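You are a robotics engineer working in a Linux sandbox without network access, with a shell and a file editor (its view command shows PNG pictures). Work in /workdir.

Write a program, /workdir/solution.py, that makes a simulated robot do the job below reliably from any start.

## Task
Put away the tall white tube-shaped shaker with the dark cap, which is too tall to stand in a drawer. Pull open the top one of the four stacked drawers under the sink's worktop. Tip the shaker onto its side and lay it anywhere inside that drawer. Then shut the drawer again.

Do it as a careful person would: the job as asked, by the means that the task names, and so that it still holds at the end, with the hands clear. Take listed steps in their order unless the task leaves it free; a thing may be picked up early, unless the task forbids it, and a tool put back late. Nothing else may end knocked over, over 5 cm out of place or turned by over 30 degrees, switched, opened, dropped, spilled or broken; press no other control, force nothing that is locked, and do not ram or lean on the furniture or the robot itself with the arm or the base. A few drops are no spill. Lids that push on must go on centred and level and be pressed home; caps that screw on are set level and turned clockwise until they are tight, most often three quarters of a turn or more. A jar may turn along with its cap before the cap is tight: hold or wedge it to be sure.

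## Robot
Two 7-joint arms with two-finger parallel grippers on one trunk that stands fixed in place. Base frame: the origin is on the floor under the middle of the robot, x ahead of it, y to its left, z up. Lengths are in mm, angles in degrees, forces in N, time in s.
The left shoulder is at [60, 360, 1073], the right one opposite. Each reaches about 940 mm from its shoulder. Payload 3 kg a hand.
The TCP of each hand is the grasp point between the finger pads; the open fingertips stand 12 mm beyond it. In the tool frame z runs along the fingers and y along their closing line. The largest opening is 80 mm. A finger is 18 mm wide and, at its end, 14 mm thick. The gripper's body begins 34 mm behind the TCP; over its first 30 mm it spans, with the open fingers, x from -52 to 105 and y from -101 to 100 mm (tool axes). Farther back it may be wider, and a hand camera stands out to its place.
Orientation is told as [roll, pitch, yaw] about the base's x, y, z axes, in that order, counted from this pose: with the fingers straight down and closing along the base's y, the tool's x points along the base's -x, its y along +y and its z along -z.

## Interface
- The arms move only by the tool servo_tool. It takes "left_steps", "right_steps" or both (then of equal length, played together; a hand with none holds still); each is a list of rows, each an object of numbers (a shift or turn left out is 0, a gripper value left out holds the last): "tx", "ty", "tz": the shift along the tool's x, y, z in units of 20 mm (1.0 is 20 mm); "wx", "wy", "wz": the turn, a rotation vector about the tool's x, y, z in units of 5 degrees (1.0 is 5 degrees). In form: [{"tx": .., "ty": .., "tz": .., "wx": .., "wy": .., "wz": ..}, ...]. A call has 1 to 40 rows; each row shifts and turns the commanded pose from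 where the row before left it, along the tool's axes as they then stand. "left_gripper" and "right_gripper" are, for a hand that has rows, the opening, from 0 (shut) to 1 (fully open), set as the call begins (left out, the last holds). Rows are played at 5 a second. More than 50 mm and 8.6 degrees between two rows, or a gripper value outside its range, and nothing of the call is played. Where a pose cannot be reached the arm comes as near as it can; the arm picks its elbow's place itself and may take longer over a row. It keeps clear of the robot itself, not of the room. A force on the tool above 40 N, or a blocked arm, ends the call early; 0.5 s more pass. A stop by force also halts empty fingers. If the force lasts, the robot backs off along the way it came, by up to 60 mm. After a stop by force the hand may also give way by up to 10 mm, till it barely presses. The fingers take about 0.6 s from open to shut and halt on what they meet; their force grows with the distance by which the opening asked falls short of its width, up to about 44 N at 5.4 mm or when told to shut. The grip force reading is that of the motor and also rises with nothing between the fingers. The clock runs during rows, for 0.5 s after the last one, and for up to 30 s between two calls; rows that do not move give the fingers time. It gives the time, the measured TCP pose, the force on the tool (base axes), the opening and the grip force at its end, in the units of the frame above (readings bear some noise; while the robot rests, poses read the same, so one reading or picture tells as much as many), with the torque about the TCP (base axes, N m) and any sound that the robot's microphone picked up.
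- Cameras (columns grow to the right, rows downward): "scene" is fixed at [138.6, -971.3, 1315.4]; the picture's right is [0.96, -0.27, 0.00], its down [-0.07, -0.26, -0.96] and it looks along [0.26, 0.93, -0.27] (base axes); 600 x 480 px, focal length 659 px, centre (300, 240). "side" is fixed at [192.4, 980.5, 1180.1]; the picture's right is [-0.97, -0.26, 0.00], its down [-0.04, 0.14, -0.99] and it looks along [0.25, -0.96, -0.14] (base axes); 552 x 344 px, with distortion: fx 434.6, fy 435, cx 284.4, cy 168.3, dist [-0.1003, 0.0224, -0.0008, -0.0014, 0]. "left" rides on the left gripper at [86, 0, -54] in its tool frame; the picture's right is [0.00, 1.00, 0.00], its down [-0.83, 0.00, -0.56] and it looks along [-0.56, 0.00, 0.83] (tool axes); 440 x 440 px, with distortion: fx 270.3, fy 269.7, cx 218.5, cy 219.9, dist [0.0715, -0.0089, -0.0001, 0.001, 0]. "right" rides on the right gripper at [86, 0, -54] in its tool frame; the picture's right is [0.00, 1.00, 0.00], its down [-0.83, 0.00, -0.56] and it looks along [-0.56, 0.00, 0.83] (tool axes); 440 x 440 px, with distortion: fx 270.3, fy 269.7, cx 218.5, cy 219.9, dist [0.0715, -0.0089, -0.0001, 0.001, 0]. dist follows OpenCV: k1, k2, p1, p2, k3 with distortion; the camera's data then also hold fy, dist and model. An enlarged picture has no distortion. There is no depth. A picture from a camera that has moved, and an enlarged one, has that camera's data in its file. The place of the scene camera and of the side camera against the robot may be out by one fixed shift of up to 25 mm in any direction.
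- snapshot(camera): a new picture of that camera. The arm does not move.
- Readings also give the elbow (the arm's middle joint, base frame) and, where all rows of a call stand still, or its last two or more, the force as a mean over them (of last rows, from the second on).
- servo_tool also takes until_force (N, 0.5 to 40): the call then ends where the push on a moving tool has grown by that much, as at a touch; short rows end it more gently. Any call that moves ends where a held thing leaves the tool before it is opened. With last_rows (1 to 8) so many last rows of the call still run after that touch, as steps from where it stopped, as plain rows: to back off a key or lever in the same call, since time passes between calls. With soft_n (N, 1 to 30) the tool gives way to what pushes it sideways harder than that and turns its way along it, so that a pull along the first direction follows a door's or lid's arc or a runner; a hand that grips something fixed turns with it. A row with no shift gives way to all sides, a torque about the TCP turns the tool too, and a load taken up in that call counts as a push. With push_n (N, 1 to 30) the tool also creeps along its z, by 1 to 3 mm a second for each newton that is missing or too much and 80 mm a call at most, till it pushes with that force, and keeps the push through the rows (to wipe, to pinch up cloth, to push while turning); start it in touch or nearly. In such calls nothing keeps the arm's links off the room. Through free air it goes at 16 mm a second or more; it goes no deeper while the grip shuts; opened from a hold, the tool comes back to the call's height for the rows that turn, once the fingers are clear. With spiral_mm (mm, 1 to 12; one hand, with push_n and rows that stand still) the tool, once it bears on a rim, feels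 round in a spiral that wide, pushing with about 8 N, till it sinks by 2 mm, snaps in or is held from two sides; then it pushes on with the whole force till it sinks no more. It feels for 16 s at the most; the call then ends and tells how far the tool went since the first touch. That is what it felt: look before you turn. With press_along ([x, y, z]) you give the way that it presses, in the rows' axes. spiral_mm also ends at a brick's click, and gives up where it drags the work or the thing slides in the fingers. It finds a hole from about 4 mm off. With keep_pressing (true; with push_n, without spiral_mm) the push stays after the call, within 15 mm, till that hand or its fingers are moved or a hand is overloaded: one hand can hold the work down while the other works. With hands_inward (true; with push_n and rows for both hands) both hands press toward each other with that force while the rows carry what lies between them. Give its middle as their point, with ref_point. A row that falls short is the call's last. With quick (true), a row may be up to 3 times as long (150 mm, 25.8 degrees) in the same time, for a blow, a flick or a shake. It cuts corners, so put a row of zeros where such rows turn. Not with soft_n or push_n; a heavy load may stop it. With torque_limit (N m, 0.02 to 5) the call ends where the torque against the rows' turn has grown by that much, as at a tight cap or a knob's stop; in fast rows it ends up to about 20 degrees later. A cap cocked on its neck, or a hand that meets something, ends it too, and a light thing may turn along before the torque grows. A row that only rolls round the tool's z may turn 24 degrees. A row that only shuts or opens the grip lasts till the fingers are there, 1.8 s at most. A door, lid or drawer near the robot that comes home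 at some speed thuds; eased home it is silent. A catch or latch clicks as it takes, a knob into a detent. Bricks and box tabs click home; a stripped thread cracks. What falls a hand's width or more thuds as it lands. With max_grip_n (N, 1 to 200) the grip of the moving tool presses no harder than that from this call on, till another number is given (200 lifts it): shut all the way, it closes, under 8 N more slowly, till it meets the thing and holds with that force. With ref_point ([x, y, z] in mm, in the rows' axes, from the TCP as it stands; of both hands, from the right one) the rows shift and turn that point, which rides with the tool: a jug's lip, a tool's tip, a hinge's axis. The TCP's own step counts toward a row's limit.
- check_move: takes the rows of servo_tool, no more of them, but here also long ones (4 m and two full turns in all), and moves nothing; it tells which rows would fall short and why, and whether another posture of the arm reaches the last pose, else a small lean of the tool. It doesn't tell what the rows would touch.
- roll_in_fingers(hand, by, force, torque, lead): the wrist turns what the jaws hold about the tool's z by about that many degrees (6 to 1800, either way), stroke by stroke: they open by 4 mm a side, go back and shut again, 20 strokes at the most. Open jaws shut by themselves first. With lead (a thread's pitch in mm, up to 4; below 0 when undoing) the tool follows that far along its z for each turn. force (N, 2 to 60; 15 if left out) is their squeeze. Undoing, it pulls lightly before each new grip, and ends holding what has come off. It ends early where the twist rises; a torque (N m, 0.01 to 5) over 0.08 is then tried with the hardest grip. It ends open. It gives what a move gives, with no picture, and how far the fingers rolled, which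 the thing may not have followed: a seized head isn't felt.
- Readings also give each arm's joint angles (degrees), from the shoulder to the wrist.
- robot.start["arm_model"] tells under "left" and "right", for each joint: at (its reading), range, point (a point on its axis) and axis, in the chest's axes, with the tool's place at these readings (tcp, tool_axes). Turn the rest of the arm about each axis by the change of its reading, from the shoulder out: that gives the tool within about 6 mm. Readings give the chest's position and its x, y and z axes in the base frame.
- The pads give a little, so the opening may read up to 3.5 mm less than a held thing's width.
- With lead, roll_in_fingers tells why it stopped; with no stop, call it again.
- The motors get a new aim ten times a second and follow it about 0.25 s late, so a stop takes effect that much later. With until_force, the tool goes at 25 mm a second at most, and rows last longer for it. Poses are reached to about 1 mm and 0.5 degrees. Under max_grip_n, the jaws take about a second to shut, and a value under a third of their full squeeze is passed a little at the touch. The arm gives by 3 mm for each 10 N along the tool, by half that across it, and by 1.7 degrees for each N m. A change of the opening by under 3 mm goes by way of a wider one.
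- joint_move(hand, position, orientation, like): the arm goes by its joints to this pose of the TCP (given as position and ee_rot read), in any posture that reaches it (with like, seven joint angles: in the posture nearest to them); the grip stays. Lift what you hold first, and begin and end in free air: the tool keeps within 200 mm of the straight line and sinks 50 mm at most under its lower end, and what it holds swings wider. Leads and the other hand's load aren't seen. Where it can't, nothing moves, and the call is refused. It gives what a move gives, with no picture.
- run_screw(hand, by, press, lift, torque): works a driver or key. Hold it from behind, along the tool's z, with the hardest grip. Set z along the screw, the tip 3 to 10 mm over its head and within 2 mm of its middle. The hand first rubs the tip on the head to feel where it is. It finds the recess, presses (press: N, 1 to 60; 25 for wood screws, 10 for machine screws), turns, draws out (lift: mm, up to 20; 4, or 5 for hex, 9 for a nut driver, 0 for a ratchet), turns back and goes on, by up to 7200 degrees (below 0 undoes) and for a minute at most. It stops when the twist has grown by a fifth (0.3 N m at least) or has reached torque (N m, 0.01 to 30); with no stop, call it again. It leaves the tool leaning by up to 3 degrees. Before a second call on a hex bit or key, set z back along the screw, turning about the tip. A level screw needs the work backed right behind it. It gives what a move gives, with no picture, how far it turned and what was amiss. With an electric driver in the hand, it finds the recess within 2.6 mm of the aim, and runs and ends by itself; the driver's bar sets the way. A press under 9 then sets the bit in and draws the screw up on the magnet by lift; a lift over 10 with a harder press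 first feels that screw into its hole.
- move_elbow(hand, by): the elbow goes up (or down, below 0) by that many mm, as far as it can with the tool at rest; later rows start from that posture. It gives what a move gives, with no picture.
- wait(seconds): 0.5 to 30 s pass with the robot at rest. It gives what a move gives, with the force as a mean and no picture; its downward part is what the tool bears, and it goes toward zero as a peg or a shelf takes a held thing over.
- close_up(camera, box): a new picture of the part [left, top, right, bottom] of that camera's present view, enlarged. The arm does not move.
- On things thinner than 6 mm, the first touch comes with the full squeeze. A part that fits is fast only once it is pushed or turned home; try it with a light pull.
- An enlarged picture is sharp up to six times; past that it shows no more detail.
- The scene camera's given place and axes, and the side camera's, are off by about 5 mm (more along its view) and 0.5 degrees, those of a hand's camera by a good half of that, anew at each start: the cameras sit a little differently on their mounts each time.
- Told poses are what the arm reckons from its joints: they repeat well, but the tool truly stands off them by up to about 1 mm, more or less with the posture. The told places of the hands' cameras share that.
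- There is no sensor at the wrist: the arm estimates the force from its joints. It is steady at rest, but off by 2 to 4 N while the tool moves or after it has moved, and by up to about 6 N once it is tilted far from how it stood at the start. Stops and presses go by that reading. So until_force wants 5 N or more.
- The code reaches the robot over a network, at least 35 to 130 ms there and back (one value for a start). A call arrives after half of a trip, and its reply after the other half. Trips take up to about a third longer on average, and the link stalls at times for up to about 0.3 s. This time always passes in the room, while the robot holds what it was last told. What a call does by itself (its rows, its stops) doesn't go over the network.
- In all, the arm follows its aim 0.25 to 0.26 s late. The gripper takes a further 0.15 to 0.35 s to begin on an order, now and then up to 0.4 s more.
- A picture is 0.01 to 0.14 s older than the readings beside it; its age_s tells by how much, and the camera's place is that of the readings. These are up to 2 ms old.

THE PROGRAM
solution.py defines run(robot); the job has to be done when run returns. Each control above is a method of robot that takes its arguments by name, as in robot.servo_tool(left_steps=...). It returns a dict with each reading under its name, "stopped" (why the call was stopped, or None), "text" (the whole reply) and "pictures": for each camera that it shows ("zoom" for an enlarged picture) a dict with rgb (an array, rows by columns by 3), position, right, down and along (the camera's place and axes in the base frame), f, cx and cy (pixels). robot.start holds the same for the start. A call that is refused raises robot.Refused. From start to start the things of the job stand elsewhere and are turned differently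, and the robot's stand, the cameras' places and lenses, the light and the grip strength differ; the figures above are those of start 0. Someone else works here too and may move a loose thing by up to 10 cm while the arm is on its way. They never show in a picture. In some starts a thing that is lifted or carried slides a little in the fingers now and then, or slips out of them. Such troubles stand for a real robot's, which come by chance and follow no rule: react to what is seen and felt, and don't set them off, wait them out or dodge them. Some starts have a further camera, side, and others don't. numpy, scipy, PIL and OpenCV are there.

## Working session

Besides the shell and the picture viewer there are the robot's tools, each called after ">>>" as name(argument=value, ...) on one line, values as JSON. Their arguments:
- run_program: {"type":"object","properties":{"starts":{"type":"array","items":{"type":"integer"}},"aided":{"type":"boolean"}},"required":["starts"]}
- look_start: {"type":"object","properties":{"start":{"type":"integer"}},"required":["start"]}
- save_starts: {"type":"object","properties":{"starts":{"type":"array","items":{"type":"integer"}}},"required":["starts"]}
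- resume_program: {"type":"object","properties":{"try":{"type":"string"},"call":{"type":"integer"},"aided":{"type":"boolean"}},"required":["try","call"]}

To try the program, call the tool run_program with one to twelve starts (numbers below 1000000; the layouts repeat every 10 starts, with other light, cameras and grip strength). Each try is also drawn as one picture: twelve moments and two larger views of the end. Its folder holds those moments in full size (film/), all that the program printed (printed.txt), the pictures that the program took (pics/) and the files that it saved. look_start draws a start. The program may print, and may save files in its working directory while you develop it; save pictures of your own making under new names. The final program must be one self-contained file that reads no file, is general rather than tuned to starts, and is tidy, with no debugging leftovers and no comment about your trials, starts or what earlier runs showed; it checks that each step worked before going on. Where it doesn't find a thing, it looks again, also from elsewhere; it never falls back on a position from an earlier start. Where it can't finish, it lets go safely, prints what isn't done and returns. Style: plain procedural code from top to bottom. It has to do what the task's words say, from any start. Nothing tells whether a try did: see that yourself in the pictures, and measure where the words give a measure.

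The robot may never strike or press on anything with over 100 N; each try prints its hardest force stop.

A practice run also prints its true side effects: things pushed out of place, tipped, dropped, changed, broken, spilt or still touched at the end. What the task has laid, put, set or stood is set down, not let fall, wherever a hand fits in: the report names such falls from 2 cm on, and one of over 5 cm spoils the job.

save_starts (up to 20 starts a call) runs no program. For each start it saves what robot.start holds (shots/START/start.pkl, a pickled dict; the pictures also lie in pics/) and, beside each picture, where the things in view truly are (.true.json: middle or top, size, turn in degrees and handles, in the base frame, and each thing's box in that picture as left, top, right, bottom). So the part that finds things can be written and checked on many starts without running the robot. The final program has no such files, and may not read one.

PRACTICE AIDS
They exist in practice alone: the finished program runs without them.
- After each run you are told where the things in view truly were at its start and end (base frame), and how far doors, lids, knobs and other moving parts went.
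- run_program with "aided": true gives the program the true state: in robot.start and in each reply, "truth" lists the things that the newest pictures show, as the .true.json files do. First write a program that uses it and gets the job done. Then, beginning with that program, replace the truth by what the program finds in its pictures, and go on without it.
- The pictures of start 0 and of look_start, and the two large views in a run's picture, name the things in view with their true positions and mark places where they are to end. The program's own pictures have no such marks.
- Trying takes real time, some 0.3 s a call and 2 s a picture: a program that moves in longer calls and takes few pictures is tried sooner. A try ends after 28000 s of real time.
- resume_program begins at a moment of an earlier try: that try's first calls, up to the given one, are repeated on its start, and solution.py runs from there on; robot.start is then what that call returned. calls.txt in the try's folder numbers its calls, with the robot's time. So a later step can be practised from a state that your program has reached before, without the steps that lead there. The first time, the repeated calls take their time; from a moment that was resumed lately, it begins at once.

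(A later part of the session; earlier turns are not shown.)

```bash
cd /workdir && ls && ls src && cat src/a_head.py
```

```text
core0.py
e.py
fake.py
ff.sh
geo.py
mont.py
off.py
pics
pk.py
runs
shots
solution.py
src
start0
summ.py
t1.py
t10.py
t2.py
t3.py
t4.py
t5.py
t6.py
t7.py
t8.py
t9.py
tile.py
v
a_head.py
b_plan.py
c_fake.py
c_see.py
c_truth.py
d_task.py
"""Put the tall shaker away in the top drawer of the sink unit.

Lengths are in mm and angles in degrees. The unit's frame has its origin on
the floor under the top drawer's knob, with u pointing into the unit, v to its
left and z up. A pose is a pair (position, rotation matrix) in the base frame.
"""
import cv2
import numpy as np
from scipy.spatial.transform import Rotation

HANDS = ("left", "right")
UP = np.array([0.0, 0.0, 1.0])
TOOL_DOWN = np.diag([-1.0, 1.0, -1.0])

# The sink unit, in its own frame.
WORKTOP, WORKTOP_UNDERSIDE = 910.0, 870.0
FRONT_EDGE, BACK_EDGE, RIGHT_END, LEFT_END = -19.0, 600.0, -323.0, 1780.0
SINK_EDGE = 460.0
KNOB_HEIGHT, KNOB_RADIUS = 796.0, 17.5
FACE, FACE_BACK, FACE_HALF_WIDTH, FACE_TOP = 22.0, 42.0, 299.0, 866.0
BOX_FRONT, BOX_BACK, BOX_HALF_WIDTH = 54.0, 540.0, 256.0
BOX_FLOOR, BOX_RIM = 760.0, 838.0
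WIDE_OPEN, KNOB_STANDOFF = 300.0, 55.0

# The shaker and the jar that stands near it.
RADIUS, LENGTH = 27.0, 176.0
JAR_RADIUS, JAR_HEIGHT = 30.0, 89.0

# The robot.
LEAST_ROOM = 1.0
STAND_FRONT, STAND_HALF_WIDTH, STAND_TOP = 160.0, 490.0, 740.0
CAMERA_PLACE = np.array([86.0, 0.0, -54.0])
CAMERA_AXES = np.array([[0, 1, 0], [-0.827, 0, -0.562], [-0.562, 0, 0.827]]).T


class Trouble(Exception):
    """A step did not work; the message says what was seen or felt."""


# ---------------------------------------------------------------- geometry

def unit(vector):
    vector = np.asarray(vector, float)
    return vector / np.maximum(np.linalg.norm(vector, axis=-1, keepdims=True), 1e-9)


def turn(axis, degrees):
    """Rotation matrices about an axis, one for each angle."""
    return Rotation.from_rotvec(np.radians(degrees)[..., None] * unit(axis)).as_matrix()


def combinations(*options):
    """Every combination of the options, as one flat array for each."""
    return [grid.ravel().astype(float) for grid in np.meshgrid(*options, indexing="ij")]


def triples(x, y, z):
    return np.stack(np.broadcast_arrays(x, y, z), -1).astype(float)


def from_unit(job, u, v, z):
    return triples(u, v, z) @ turn(UP, job["heading"]).T + job["origin"]


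def to_unit(job, points):
    return (points - job["origin"]) @ turn(UP, job["heading"])


def inward(job):
    return turn(UP, job["heading"])[:, 0]


def tool_pose(job, hand):
    reading = job["reading"]
    angles = Rotation.from_euler("xyz", reading[hand + "_ee_rot"], degrees=True)
    return np.array(reading[hand + "_position"], float), angles.as_matrix() @ TOOL_DOWN


def joints(job, hand):
    return np.array(job["reading"][hand + "_joint angles"], float)


def finger_gap(job, hand):
    return job["reading"][hand + "_finger_gap"]


def other(hand):
    return HANDS[hand == "left"]


# -------------------------------------------------------------- kinematics

def read_arm(start, hand):
    """The arm's joints, and balls that cover its links, as at the start."""
    model = start["arm_model"][hand]
    chest = np.array(start["chest position"])
    point, axis = np.array(model["point"]) + chest, unit(model["axis"])
    tool = Rotation.from_matrix(np.array(model["tool_axes"]).T).as_matrix()
    low, high = np.array(model["range"]).T + [[3], [-3]]
    low[3], high[5] = 34, 150  # neither a straight elbow nor a folded wrist
    shoulder, elbow, wrist = point[1], point[3], point[4]
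    knuckle = point[6] + tool[:, 2] * ((wrist - point[6]) @ tool[:, 2])
    upper = unit(point[2] - shoulder)
    fore = axis[4] * np.sign(axis[4] @ (wrist - elbow))
    balls = [(1, shoulder + side * axis[1], 60) for side in (-72, 72)]
    balls += [(1, shoulder + along * upper, 64) for along in (70, 140, 210, 275)]
    balls += [(2, elbow + side * axis[3], 64) for side in (-54, 54)]
    balls += [(3, wrist - back * fore, 64) for back in (330, 270, 215)]
    balls += [(4, wrist - back * fore + side * axis[5], radius)
              for back, side, radius in ((160, 50, 52), (105, 80, 44), (55, 88, 46), (0, 75, 62))]
    balls += [(5, wrist, 60), (5, (wrist + knuckle) / 2, 54)]
    balls += [(5, knuckle + along * tool[:, 2], 50) for along in (-38, 0, 38)]
    link, centre, radius = map(np.array, zip(*balls))
    return {"at": np.array(model["at"]), "low": low, "high": high, "point": point,
            "axis": axis, "tcp": np.array(model["tcp"]) + chest, "tool": tool,
            "ball link": link, "ball centre": centre, "ball radius": radius}


def link_motions(arm, postures):
    """How each link is turned and shifted from the start, for many postures."""
    angles = np.radians(postures - arm["at"])[:, :, None, None]
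    turned, shift = np.eye(3)[None], np.zeros((1, 3))
    turns, shifts = [], []
    for index, (axis, point) in enumerate(zip(arm["axis"], arm["point"])):
        cross, angle = np.cross(np.eye(3), axis), angles[:, index]
        after = turned @ (np.eye(3) + np.sin(angle) * cross + (1 - np.cos(angle)) * (cross @ cross))
        turned, shift = after, shift + (turned - after) @ point
        turns.append(turned)
        shifts.append(shift)
    return np.stack(turns, 1), np.stack(shifts, 1)


def forward(arm, postures):
    turns, shifts = link_motions(arm, postures)
    return turns[:, 6] @ arm["tcp"] + shifts[:, 6], turns[:, 6] @ arm["tool"]


def solve(arm, position, rotation, postures, rounds):
    """Bring postures to tool poses by least joint motion, as the servo does.

    Gives the postures and by how much each misses its pose.
    """
    for remaining in range(rounds, -1, -1):
        turns, shifts = link_motions(arm, postures)
        tcp = turns[:, 6] @ arm["tcp"] + shifts[:, 6]
        twist = rotation @ (turns[:, 6] @ arm["tool"]).transpose(0, 2, 1)
        error = np.hstack([(position - tcp) / 300, Rotation.from_matrix(twist).as_rotvec()])
        if not remaining:
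            return postures, 300 * np.linalg.norm(error, axis=1)
        axes = np.einsum("nkij,kj->nki", turns, arm["axis"])
        levers = tcp[:, None] - np.einsum("nkij,kj->nki", turns, arm["point"]) - shifts
        effect = np.concatenate([np.cross(axes, levers) / 300, axes], 2)
        damped = effect.transpose(0, 2, 1) @ effect + 5e-4 * np.eye(6)
        step = np.degrees(effect @ np.linalg.solve(damped, error[..., None]))[..., 0]
        step *= 30 / np.maximum(30, np.abs(step).max(1, keepdims=True))
        postures = np.clip(postures + step, arm["low"], arm["high"])


# --------------------------------------------------------------- clearance

def hand_balls(gap=None):
    """Balls (x, y, z, radius) in the tool's frame that outline the gripper.

    Without a gap, the fingers are left out.
    """
    balls = [(x, y, z, 8) for x in (-12, 12) for y in np.linspace(-95, 95, 8) for z in (-45, -105)]
    balls += [(x, y, -75, 8) for x in (-12, 12) for y in (-95, 95)]
    balls += [(0, y, -75, 24) for y in (-75, -25, 25, 75)]
    balls += [(-48, y, z, 5) for y in (-12, 12) for z in (-52, -80)]
    balls += [(93, 0, -68, 20), (68, 0, -83, 9), (46, 0, -91, 9), (0, 0, -132, 47)]
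    balls += [(0, y, -125, 20) for y in (-75, 75)]
    if gap is not None:
        balls += [(0, side * (gap / 2 + y), z, radius) for side in (-1, 1)
                  for y, z, radius in ((7, 2, 10), (13, -13, 10), (18, -28, 12))]
    return np.array(balls, float)


def across(axis):
    """Two directions at right angles to an axis and to each other."""
    first = unit(np.cross(axis, [0.31, 0.17, 0.05] + 2 * np.roll(axis, 1, -1) * [1, -1, 1]))
    return first, np.cross(axis, first)


def shaker_balls(foot, axis):
    """Balls (x, y, z, radius) that outline the shaker."""
    rim = turn(axis, np.arange(0, 360, 30)) @ across(axis)[0] * (RADIUS - 3)
    balls = [(*(foot + along * axis + point), 4) for along in (4, LENGTH - 4) for point in rim]
    balls += [(*(foot + along * axis), RADIUS) for along in np.linspace(RADIUS, LENGTH - RADIUS, 7)]
    return np.array(balls)


def block(job, u, v, z):
    """An obstacle (middle, half sizes, heading, rounding) square to the unit."""
    spans = np.array([u, v, z], float)
    return from_unit(job, *spans.mean(1)), np.ptp(spans, axis=1) / 2, job["heading"], 0.0


def post(foot, height, radius):
    return np.array(foot) + UP * height / 2, UP * height / 2, 0.0, radius


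def named_solids(job):
    """The room and the fixed parts of the robot."""
    out, whole = job["opening"], (RIGHT_END, LEFT_END)
    face, box = (-FACE_HALF_WIDTH, FACE_HALF_WIDTH), (-BOX_HALF_WIDTH, BOX_HALF_WIDTH)
    named = {
        "worktop": [block(job, (FRONT_EDGE, BACK_EDGE), whole, (WORKTOP_UNDERSIDE, WORKTOP))],
        "wall": [block(job, (BACK_EDGE - 30, 900), (-1500, 2500), (0, 2500))],
        "tap": [block(job, (290, BACK_EDGE), (640, LEFT_END), (WORKTOP, 1300))],
        "cabinet": [block(job, (FACE, BACK_EDGE), whole, (BOX_RIM + 10, WORKTOP_UNDERSIDE)),
                    block(job, (-10, BACK_EDGE), whole, (0, 675)),
                    block(job, (FACE, BACK_EDGE), (face[1], LEFT_END), (0, WORKTOP_UNDERSIDE))],
        "drawer": [block(job, (FACE - out, FACE_BACK - out), face, (726, FACE_TOP)),
                   block(job, (FACE_BACK - out, BOX_FRONT - out), box, (740, BOX_RIM)),
                   block(job, (FACE - out, FACE), (box[1], box[1] + 14), (740, BOX_RIM)),
                   block(job, (FACE - out, FACE), (box[0] - 14, box[0]), (740, BOX_RIM))],
        "drawer floor": [block(job, (FACE - out, BACK_EDGE), box, (726, BOX_FLOOR))],
        "knob": [block(job, (-10 - out, FACE - out), (-18, 18), KNOB_HEIGHT + np.array([-18, 18]))],
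        "robot": [(np.array([STAND_FRONT - 180, 0, STAND_TOP - 20]),
                   np.array([195, STAND_HALF_WIDTH + 15, 35]), 0.0, 0.0),
                  post((0, 0, 0), STAND_TOP, 110), post((-170, 0, STAND_TOP), 1000, 70)],
        "jar": [], "shaker": []}
    if job["jar"] is not None:
        named["jar"] = [post(job["jar"], JAR_HEIGHT + 3, JAR_RADIUS + 4)]
    if job["shaker"] is not None:
        foot, axis = job["shaker"]
        level = np.array([LENGTH / 2 * np.hypot(*axis[:2]), 0, max(RADIUS, LENGTH / 2 * abs(axis[2]))])
        heading = np.degrees(np.arctan2(axis[1], axis[0]))
        named["shaker"] = [(foot + axis * LENGTH / 2, level, heading, RADIUS + 3)]
    return named


def obstacles(job, without=()):
    return [solid for name, solids in named_solids(job).items() if name not in without for solid in solids]


def distance_to_solids(solids, centres, radii):
    """The least distance of each set of balls from upright, rounded boxes."""
    x, y, z = np.moveaxis(centres, -1, 0).astype(np.float32, order="C")
    least = np.full(x.shape, np.inf, np.float32)
    for middle, half, heading, rounding in solids:
        (mx, my, mz), (hx, hy, hz) = middle.tolist(), half.tolist()
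        cos, sin = turn(UP, heading)[:2, 0].tolist()
        dx = np.maximum(np.abs((x - mx) * cos + (y - my) * sin) - hx, 0)
        dy = np.maximum(np.abs((y - my) * cos - (x - mx) * sin) - hy, 0)
        side, dz = np.sqrt(dx * dx + dy * dy) - rounding, np.abs(z - mz) - hz
        inside = np.minimum(np.maximum(side, dz), 0)
        least = np.minimum(least, np.sqrt(np.maximum(side, 0) ** 2 + np.maximum(dz, 0) ** 2) + inside)
    return (least - radii).min(-1)


def distance_between(centres, radii, other_centres, other_radii):
    """The least distance between two sets of balls, for each posture."""
    a, b = centres.astype(np.float32), other_centres.astype(np.float32)
    squares = (a * a).sum(-1)[..., None] + (b * b).sum(-1)[..., None, :] - 2 * a @ b.swapaxes(-1, -2)
    return ((np.sqrt(np.abs(squares)) - other_radii.astype(np.float32)).min(-1) - radii).min(-1)


def place_balls(balls, position, rotation):
    return balls[:, :3] @ rotation.swapaxes(-1, -2) + position[..., None, :]


def arm_balls(arm, postures, carried):
    """Centres and radii of the balls of the links and of what rides on the tool."""
    turns, shifts = link_motions(arm, postures)
    link = arm["ball link"]
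    links = np.einsum("nkij,kj->nki", turns[:, link], arm["ball centre"]) + shifts[:, link]
    tool = place_balls(carried, turns[:, 6] @ arm["tcp"] + shifts[:, 6], turns[:, 6] @ arm["tool"])
    return np.concatenate([links, tool], 1), np.concatenate([arm["ball radius"], carried[:, 3]])


def clearance(job, hand, postures, carried, without=()):
    """How far the arm stays from the room and from the robot in each posture."""
    arm, idle = job["arms"][hand], job["arms"][other(hand)]
    centres, radii = arm_balls(arm, postures.reshape(-1, 7), carried)
    link = np.concatenate([arm["ball link"], np.full(len(carried), 6)])
    moving, hand_end = link >= 2, link >= 5
    bases = [post(each["point"][1] - UP * 333, 300, 95) for each in (arm, idle)]
    least = distance_to_solids(obstacles(job, without) + bases, centres[:, moving], radii[moving])
    idle_hand = np.array([(0, y, -60, 75) for y in (-55, 55)] + [(85, 0, -70, 35)], float)
    idle_centres, idle_radii = arm_balls(idle, joints(job, other(hand))[None], idle_hand)
    least = np.minimum(least, distance_between(centres, radii, idle_centres[0], idle_radii + 25))
    for near, far, spare in ((link <= 1, hand_end, 15), (link == 3, link == 6, 5)):
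        own = distance_between(centres[:, far], radii[far], centres[:, near], radii[near] + spare)
        least = np.minimum(least, own)
    return least.reshape(postures.shape[:-1])
```

```bash
cd /workdir && cat src/b_plan.py
```

```text
# ---------------------------------------------------------------- planning

def strain(arm, paths):
    """A cost for joints that come near their limits or swing fast along a path."""
    room = np.minimum(paths - arm["low"], arm["high"] - paths).min(1)
    swing = np.abs(np.diff(paths, axis=1)).max((1, 2), initial=0)
    return (np.maximum(14 - room, 0) ** 2).sum(1) / 6 + 3 * np.maximum(swing - 12, 0)


def make_plans(job, hand, places, rotation, carried, bias, without=(), openings=None):
    """Plans for a hand to pass, in straight lines, along any of some rows of places.

    Row n is places[n], taken with the tool turned as rotation[n], and is liked
    the less, the greater bias[n] is. The drawer stands at openings[k] when the
    tool is at place k. A plan is (cost, hand, n, the posture at each place).
    """
    arm = job["arms"][hand]
    stages = [{**job, "opening": opening} for opening in openings or [job["opening"]] * places.shape[1]]
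    usable = (np.linalg.norm(places - 207 * rotation[:, None, :, 2] - arm["point"][1], axis=2) < 805).all(1)
    for stop, stage in enumerate(stages):
        balls = place_balls(carried, places[usable, stop], rotation[usable])
        usable[usable] = distance_to_solids(obstacles(stage, without), balls, carried[:, 3]) > LEAST_ROOM
    if not usable.any():
        return []
    which = np.resize(job["random"].permutation(np.flatnonzero(usable)), min(2400, 40 * usable.sum()))
    spread = job["random"].normal(size=(len(which), 7)) * [40, 30, 45, 20, 70, 25, 70]
    spread *= job["random"].uniform(0, 1.3, (len(which), 1))
    paths = np.clip(joints(job, hand) + spread, arm["low"], arm["high"])[:, None]
    room = np.full(len(which), np.inf)
    for stop, stage in enumerate(stages):
        postures, miss = solve(arm, places[which, stop], rotation[which], paths[:, -1], 4 if stop else 24)
        paths = np.concatenate([paths, postures[:, None]], 1)
        room[miss >= 1] = 0
        if (miss < 1).any():
            room[miss < 1] = np.minimum(room[miss < 1], clearance(stage, hand, postures[miss < 1], carried, without))
        which, paths, room = which[room > LEAST_ROOM], paths[room > LEAST_ROOM], room[room > LEAST_ROOM]
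        if not len(which):
            return []
    paths = paths[:, 1:]
    way = np.abs(paths[:, 0] - joints(job, hand)) @ [1, 1, 1, 1, 0.7, 0.7, 0.4] / 14
    cost = bias[which] + way + strain(arm, paths) + np.maximum(22 - room, 0) ** 2 / 4
    return [(cost[n], hand, which[n], paths[n]) for n in range(len(which))]


def drop_height(job, points):
    """How far something at these points would fall."""
    u, v, z = np.moveaxis(to_unit(job, points), -1, 0)
    on_worktop = (u > FRONT_EDGE) & (v > RIGHT_END + 40) & (v < SINK_EDGE - 20)
    on_drawer = (u > BOX_FRONT + 20 - job["opening"]) & (np.abs(v) < BOX_HALF_WIDTH - 30)
    return z - np.where(on_worktop, WORKTOP, np.where(on_drawer, BOX_FLOOR + 60, 500))


def fill_in(corners, count):
    """Evenly spaced points on each leg of paths that are given by their corners."""
    share = np.linspace(0, 1, count + 1)[1:, None]
    legs = corners[:, :-1, None] + share * np.diff(corners, axis=1)[:, :, None]
    return legs.reshape(len(corners), -1, corners.shape[-1])


def find_route(job, hand, goal, carried, load=None):
    """The corners of a clear path of the joints to a posture, or None.

    With a load, a point in the tool's frame, the path keeps that point low
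    over the worktop and the open drawer.
    """
    arm, start = job["arms"][hand], joints(job, hand)
    needed = min(8, clearance(job, hand, np.array([start, goal]), carried).min() - 3)
    best = np.linspace(start, goal, 4)
    for attempt, spread in enumerate((0, 12, 25, 12, 6, 45, 25, 10, 70, 40, 20, 10)):
        corners = np.repeat(best[None], 70 if spread else 1, 0)
        noise = job["random"].normal(size=(len(corners) - 1, 3, 7))
        corners[1:, 1:3] += spread * (0.6 * noise[:, :1] + 0.4 * noise[:, 1:])
        corners[:, 1:3] = np.clip(corners[:, 1:3], arm["low"], arm["high"])
        paths = fill_in(corners, 12)
        room = clearance(job, hand, paths, carried)
        cost = np.linalg.norm(np.diff(corners, axis=1), axis=2).sum(1) / 10
        cost += np.maximum(35 - room, 0).mean(1) * 2 + np.maximum(needed + 3 - room, 0).sum(1) * 2
        if load is not None:
            position, rotation = forward(arm, paths.reshape(-1, 7))
            cost += drop_height(job, position + rotation @ load).reshape(room.shape).mean(1) / 3
        best = corners[cost.argmin()]
        if attempt >= 4 or load is None:
            room = clearance(job, hand, fill_in(best[None], 60), carried).min()
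            if room > (needed if attempt >= 4 else max(needed, min(25, 3 * needed))):
                return best if attempt else best[[0, 3]]
    return None


# ------------------------------------------------------------------ motion

def order(job, control, **arguments):
    """Give the robot an order and keep its readings; tells why it stopped, if it did."""
    try:
        job["reading"] = getattr(job["robot"], control)(**arguments)
    except job["robot"].Refused as refusal:
        raise Trouble(f"{control} was refused: {refusal}") from None
    return job["reading"]["stopped"]


def straight_rows(pose, targets, step):
    """Servo rows that lead from a pose through the targets in straight lines."""
    rows = []
    for target in targets:
        shift, twist = target[0] - pose[0], Rotation.from_matrix(pose[1].T @ target[1]).as_rotvec()
        count = int(max(np.linalg.norm(shift) / step, np.degrees(np.linalg.norm(twist)) / 4)) + 1
        for row in range(count):
            rotation = pose[1] @ Rotation.from_rotvec(twist * row / count).as_matrix()
            values = np.concatenate([shift @ rotation / 20, np.degrees(twist) / 5]) / count
            rows.append(dict(zip(("tx", "ty", "tz", "wx", "wy", "wz"), values.tolist())))
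        pose = target
    return rows


def glide(job, hand, targets, step=16, **options):
    """Move the tool through poses in straight lines; tells why it stopped, if it did."""
    rows = straight_rows(tool_pose(job, hand), targets, step)
    for first in range(0, len(rows), 40):
        stopped = order(job, "servo_tool", **{hand + "_steps": rows[first:first + 40]}, **options)
        if stopped:
            return stopped
    return None


def shift_tool(job, hand, shift, **options):
    position, rotation = tool_pose(job, hand)
    return glide(job, hand, [(position + shift, rotation)], **options)


def set_fingers(job, hand, gap, **options):
    rows = {hand + "_steps": [{"tz": 0.0}] * 7, hand + "_gripper": gap / 80}
    return order(job, "servo_tool", **rows, **options)


def follow_route(job, hand, corners):
    """Go along a path of the joints in short legs, so that the arm keeps to it."""
    for begin, end in zip(corners, corners[1:]):
        postures = np.linspace(begin, end, int(np.abs(end - begin).max() / 35) + 2)[1:]
        for posture, position, rotation in zip(postures, *forward(job["arms"][hand], postures)):
            angles = Rotation.from_matrix(rotation @ TOOL_DOWN).as_euler("xyz", degrees=True)
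            stopped = order(job, "joint_move", hand=hand, position=position.tolist(),
                            orientation=angles.tolist(), like=posture.tolist())
            log('leg', hand, posture, joints(job, hand) - posture, job["reading"]["time"], stopped)  # DEBUG
            if stopped:
                raise Trouble(f"the {hand} arm stopped on its way: {stopped}")


def start_best_plan(job, plans, stop, carried, purpose, load=None):
    """Take an arm to the given stop of the best plan that it can get to."""
    plans = sorted(plans, key=lambda plan: plan[0])
    for plan in plans[:3] + plans[3::8][:5]:
        _, hand, _, path = plan
        corners = find_route(job, hand, path[stop], carried, load)
        log('plan', purpose, len(plans), plan[:3], path[stop], corners is not None)  # DEBUG
        if corners is not None:
            follow_route(job, hand, corners)
            return plan
    raise Trouble(f"no clear way was found to {purpose}")


def aim_camera(job, hand, eyes, target):
    """Take a hand's camera to one of the places, the earlier the better, facing the target."""
    number, spin, dip = combinations(range(len(eyes)), range(0, 360, 45), (0, 12))
    eye = np.array(eyes, float)[number.astype(int)]
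    ahead = unit(target - eye)
    right = unit(np.cross(ahead, UP))
    camera = np.stack([right, np.cross(ahead, right), ahead], -1) @ turn(UP, spin) @ turn([1, 0, 0], dip)
    rotation = camera @ CAMERA_AXES.T
    position, carried = eye - rotation @ CAMERA_PLACE, hand_balls(80)
    plans = make_plans(job, hand, position[:, None], rotation, carried, 4 * number)
    start_best_plan(job, plans, 0, carried, "a viewpoint")


def stand_back(job, hand):
    """Take a hand up to its own side, from where it overlooks the work."""
    side = 1 if hand == "left" else -1
    eyes = [(x, side * y, z) for x, y, z in ((330, 400, 1330), (400, 460, 1330), (400, 360, 1420))]
    aim_camera(job, hand, eyes, from_unit(job, 130, 50, WORKTOP))
```

```bash
cd /workdir && cat src/c_see.py
```

```text
# ---------------------------------------------------------------- pictures

def robot_balls(job):
    """Centres and radii of balls that cover both arms as they now stand."""
    parts = [arm_balls(job["arms"][hand], joints(job, hand)[None], hand_balls(finger_gap(job, hand)))
             for hand in HANDS]
    return np.vstack([centres[0] for centres, _ in parts]), np.hstack([radii for _, radii in parts])


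def free_depth(job, eye, rays):
    """How far rays of sight get before the robot, the worktop or the drawer's face stops them."""
    centres, radii = robot_balls(job)
    offsets = (centres - eye).astype(np.float32)
    along = rays @ offsets.T
    squares = (offsets ** 2).sum(1)
    hit = (squares - along ** 2 < (radii + 5) ** 2) & (along > 0) & (squares > (radii + 10) ** 2)
    depth = np.where(hit, along - radii, 1e5).min(-1)
    if job["origin"] is not None:
        solids = named_solids(job)
        for middle, half, heading, _ in solids["worktop"] + solids["drawer"]:
            axes = turn(UP, heading)
            ends = ((middle - eye) @ axes + np.array([-half, half])[:, None, None]) / (rays @ axes + 1e-9)
            entry, leaving = ends.min(0).max(-1), ends.max(0).min(-1)
            depth = np.where((0 < entry) & (entry + 40 < leaving), np.minimum(depth, entry + 40), depth)
    return depth


def make_view(job, picture, camera):
    """A picture made ready for measuring: free of distortion and split into telling colours."""
    lens = np.array([[picture["f"], 0, picture["cx"]],
                     [0, picture.get("fy", picture["f"]), picture["cy"]], [0, 0, 1]])
    framed = np.dstack([picture["rgb"], np.ones(picture["rgb"].shape[:2])]).astype(np.float32)
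    framed = cv2.undistort(framed, lens, np.array(picture.get("dist", np.zeros(5)), float))
    red, green, blue, inside = np.moveaxis(cv2.GaussianBlur(framed, (0, 0), 0.7), -1, 0)
    light = (red + green + blue) / 3 + 12
    colours = {"blue": np.log(blue + 40) / 0.3, "dark": -np.log(light + 20) / 0.3,
               "yellow": np.maximum((np.minimum(green, 2.5 * green - 1.5 * red) - blue) / light, -0.04) / 0.1,
               "orange": (red - blue) / light / 0.35,
               "brass": (np.minimum(2 * green - red, red) - 0.7 * blue) / light / 0.15}
    eye = np.array(picture["position"], float)
    if camera in job["camera shift"]:
        eye += tool_pose(job, camera)[1] @ job["camera shift"][camera]
    matrix = lens @ np.array([picture["right"], picture["down"], picture["along"]])
    rows, columns = np.mgrid[1.5:light.shape[0]:4, 1.5:light.shape[1]:4]
    rays = unit(triples(columns, rows, 1) @ np.linalg.inv(matrix).T).astype(np.float32)
    depth = cv2.resize(free_depth(job, eye, rays), light.shape[::-1], interpolation=cv2.INTER_NEAREST)
    depth = cv2.erode(np.where(inside > 0.99, depth, 0).astype(np.float32), np.ones((3, 3)))
    return {"eye": eye, "matrix": matrix, "focal": picture["f"], "depth": depth, **colours}


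def look(job, camera):
    return make_view(job, job["robot"].snapshot(camera=camera)["pictures"][camera], camera)


def sample(image, pixels):
    return cv2.remap(image, np.ascontiguousarray(pixels, np.float32), None, cv2.INTER_LINEAR)


def contrast(view, lines, colour, reach):
    """How well each line (a row of points) has more of a colour to its left than to its right.

    The colour is read about that reach away from the line. The result runs from
    -1 to 1, and a part that the camera cannot see counts as 0.
    """
    offsets = (lines - view["eye"]).astype(np.float32)
    projected = offsets @ view["matrix"].T.astype(np.float32)
    ahead = np.maximum(projected[..., 2:], 1)
    pixels = np.where(ahead > 1, projected[..., :2] / ahead, -1e4)
    middle, course = (pixels[:, 1:] + pixels[:, :-1]) / 2, np.diff(pixels, axis=1)
    aside = unit(course[..., ::-1] * [1, -1]) * np.maximum(reach * view["focal"] / ahead[:, 1:], 1.2)
    distance = np.linalg.norm(offsets[:, 1:] + offsets[:, :-1], axis=-1) / 2
    seen = (sample(view["depth"], middle + aside) > distance) & (sample(view["depth"], middle - aside) > distance)
    return (np.tanh(sample(view[colour], middle + aside) - sample(view[colour], middle - aside)) * seen).mean(1)


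def best_fit(score, guesses, steps, reach):
    """Improve on the best few guesses in ever smaller steps; gives the values and their score.

    score(rows of values, reach) rates guesses, and forgives errors as large as the reach.
    """
    marks = np.hstack([score(guesses[first:first + 8000], reach) for first in range(0, len(guesses), 8000)])
    moves = np.column_stack(combinations(*[np.linspace(-1, 1, 7 if len(steps) < 4 else 5)] * len(steps))) * steps
    results = []
    for _ in range(3):
        values = guesses[marks.argmax()]
        marks[(np.abs(guesses - values) <= 3 * np.array(steps)).all(1)] = -np.inf
        for scale in (1, 0.6, 0.4, 0.25, 0.15, 0.08):
            values = values + scale * moves[score(values + scale * moves, scale * reach).argmax()]
        results.append((values, score(values[None], reach / 3)[0]))
    return max(results, key=lambda result: result[1])


def outline(eye, foot, axis, low, high, radius):
    """Lines round the part of a cylinder between two heights, as seen from the eye.

    Gives the near half of its lower rim, its right side, the near half of its
    upper rim, its left side, and the rim that bounds its upper end.
    """
    foot, axis = np.broadcast_arrays(foot, axis)
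    foot, axis = foot[:, None], axis[:, None]
    height = ((eye - foot) * axis).sum(-1, keepdims=True)
    front = eye - foot - height * axis
    limit = np.arccos(radius / np.maximum(np.linalg.norm(front, axis=-1, keepdims=True), radius + 0.5))
    front = unit(front)
    right, share = np.cross(axis, front), np.linspace(-1, 1, 7)[:, None]
    end = np.where(height > high, np.pi + (np.pi - limit) * share, -limit * share)
    rise = (low + high + (high - low) * share[::2]) / 2
    return [foot + along * axis + radius * (np.cos(angle) * front + np.sin(angle) * right)
            for along, angle in ((low, 0.85 * limit * share), (rise, limit), (high, -0.85 * limit * share),
                                 (rise[::-1], -limit), (high, end))]


def zone_score(view, foot, axis, zone, reach):
    """How well a coloured zone of a cylinder shows where it should."""
    colour, weights, *sizes = zone
    lines = outline(view["eye"], foot, axis, *sizes)
    return sum(weight * contrast(view, line, colour, reach) for weight, line in zip(weights, lines) if weight)


def thing_score(views, foot, axis, zones, reach):
    """How well a thing with two coloured zones shows in the views; 1 is perfect in one view."""
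    total = 0
    for view in views:
        marks = [zone_score(view, foot, axis, zone, reach) for zone in zones]
        total = total + (np.min(marks, 0) + np.mean(marks, 0)) / 2
    return total


SHAKER_ZONES = (("yellow", (0.3, 0.2, 0.3, 0.2, 0), 85, 109, 27), ("dark", (0.3, 0.25, 0, 0.25, 0.2), 150, 173, 26))
JAR_ZONES = (("orange", (0.25, 0.25, 0.25, 0.25, 0), 2, 70, 30), ("dark", (0.3, 0.25, 0, 0.25, 0.2), 77, 90, 26))
PAD_OUTLINE = ((10, 1.5, 9.3), (10, -8.4, 9.3), (10, -8.4, -6.3), (-8, -7.5, -6.3))
KNOB_ZONE = ("brass", (0.3, 0.1, 0, 0.1, 0.5), -3, 3, 16.5)


# -------------------------------------------------------------- perception

def calibrate_camera(job, hand, view):
    """Correct the place of a hand's camera by where it sees the dark pads of the open fingers."""
    view = {**view, "depth": np.full_like(view["depth"], 1e5)}
    position, rotation = tool_pose(job, hand)
    pad = fill_in(np.array([PAD_OUTLINE]), 5)[0] - [0, finger_gap(job, hand) / 2, 0]

    def score(shifts, reach):
        return sum(contrast(view, position + (line - shifts[:, None]) @ rotation.T, "dark", reach)
                   for line in (pad, pad[::-1] * [1, -1, 1])) / 2

    shift, mark = best_fit(score, np.column_stack(combinations(*[np.arange(-8, 9)] * 3)), (1, 1, 1), 1)
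    if mark > 0.35:
        job["camera shift"][hand] = shift
    return shift, mark


def unit_score(views, values, reach):
    """How well the worktop's front and right edges show, for rows of (x, y, heading)."""
    axes, origin = turn(UP, values[:, 2]), values[:, None, :] * [1, 1, 0]
    front = triples(FRONT_EDGE, np.linspace(680, RIGHT_END, 21), WORKTOP) @ axes.swapaxes(1, 2) + origin
    end = triples(np.linspace(FRONT_EDGE, 480, 11), RIGHT_END, WORKTOP) @ axes.swapaxes(1, 2) + origin
    total = 0
    for view in views:
        for edge, direction in ((front, axes[:, :, 0]), (end, axes[:, :, 1])):
            inside = ((view["eye"] - edge[:, 0]) * direction).sum(1)
            lower = edge - (inside < 0)[:, None, None] * (WORKTOP - WORKTOP_UNDERSIDE) * UP
            mark = contrast(view, lower, "blue", reach) - (inside < 0) * contrast(view, lower, "orange", reach) / 2
            steepness = np.cos(np.arctan2(inside, view["eye"][2] - WORKTOP))
            total = total + mark * steepness ** (1 if reach > 12 else 2)
    return total


def standing(job, values, floor):
    """Feet and axes of upright things, for rows of (u, v)."""
    return from_unit(job, values[:, 0], values[:, 1], floor), UP


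def lying(job, values, floor):
    """Feet and axes of lying shakers, for rows of (u, v, heading) at their shoulder."""
    axis = turn(UP, values[:, 2])[:, :, 0]
    return from_unit(job, values[:, 0], values[:, 1], floor + RADIUS) - 130 * axis, axis


def search(job, views, zones, posed, floor, u, v):
    """The best fit, as (foot, axis, score), of a thing that stands or lies in a stretch of u and v."""
    options = [np.arange(*u, 8), np.arange(*v, 8)] + [np.arange(0, 360, 20)] * (posed is lying)
    values, mark = best_fit(lambda rows, reach: thing_score(views, *posed(job, rows, floor), zones, reach),
                            np.column_stack(combinations(*options)), (7, 7, 12)[:len(options)], 7)
    foot, axis = np.broadcast_arrays(*posed(job, values[None], floor))
    return foot[0], axis[0], mark


def fit_knob(job, view, u, v):
    def score(rows, reach):
        return zone_score(view, from_unit(job, *rows.T), -inward(job), KNOB_ZONE, reach)
    guesses = np.column_stack(combinations(np.arange(*u, 4), np.arange(*v, 4), KNOB_HEIGHT + np.array([-4, 0, 4])))
    return best_fit(score, guesses, (3, 3, 2), 4)


def fit_held(job, views, hand, before):
    """How the shaker sits in the fingers, as (foot, axis, score); a small change from before is likelier."""
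    position, rotation = tool_pose(job, hand)
    pitch = -np.degrees(np.arctan2(before[1][2], before[1][0]))
    height = -before[0] @ before[1]
    offset = (before[0] + height * before[1]) @ np.cross(before[1], [0, 1, 0])

    def held(changes):
        axes = turn([0, 1, 0], pitch + changes[:, 2])
        return np.einsum("nij,nj->ni", axes, triples(-height - changes[:, 0], 0, offset + changes[:, 1])), axes[:, :, 0]

    def score(changes, reach):
        foot, axis = held(changes)
        foot, axis = position + foot @ rotation.T, axis @ rotation.T
        mark = sum(zone_score(view, foot, axis, zone, reach) * weight
                   for view, zone_weights in zip(views, ((0.3, 0.7), (0.2, 0.2))) for zone, weight in zip(SHAKER_ZONES, zone_weights))
        return mark - np.abs(changes) @ [0.001, 0.005, 0.005]

    guesses = np.column_stack(combinations(range(-60, 61, 4), range(-15, 16, 3), range(-48, 49, 4)))
    changes, mark = best_fit(score, guesses, (3, 3, 3), 3)
    foot, axis = held(changes[None])
    return foot[0], axis[0], mark
```

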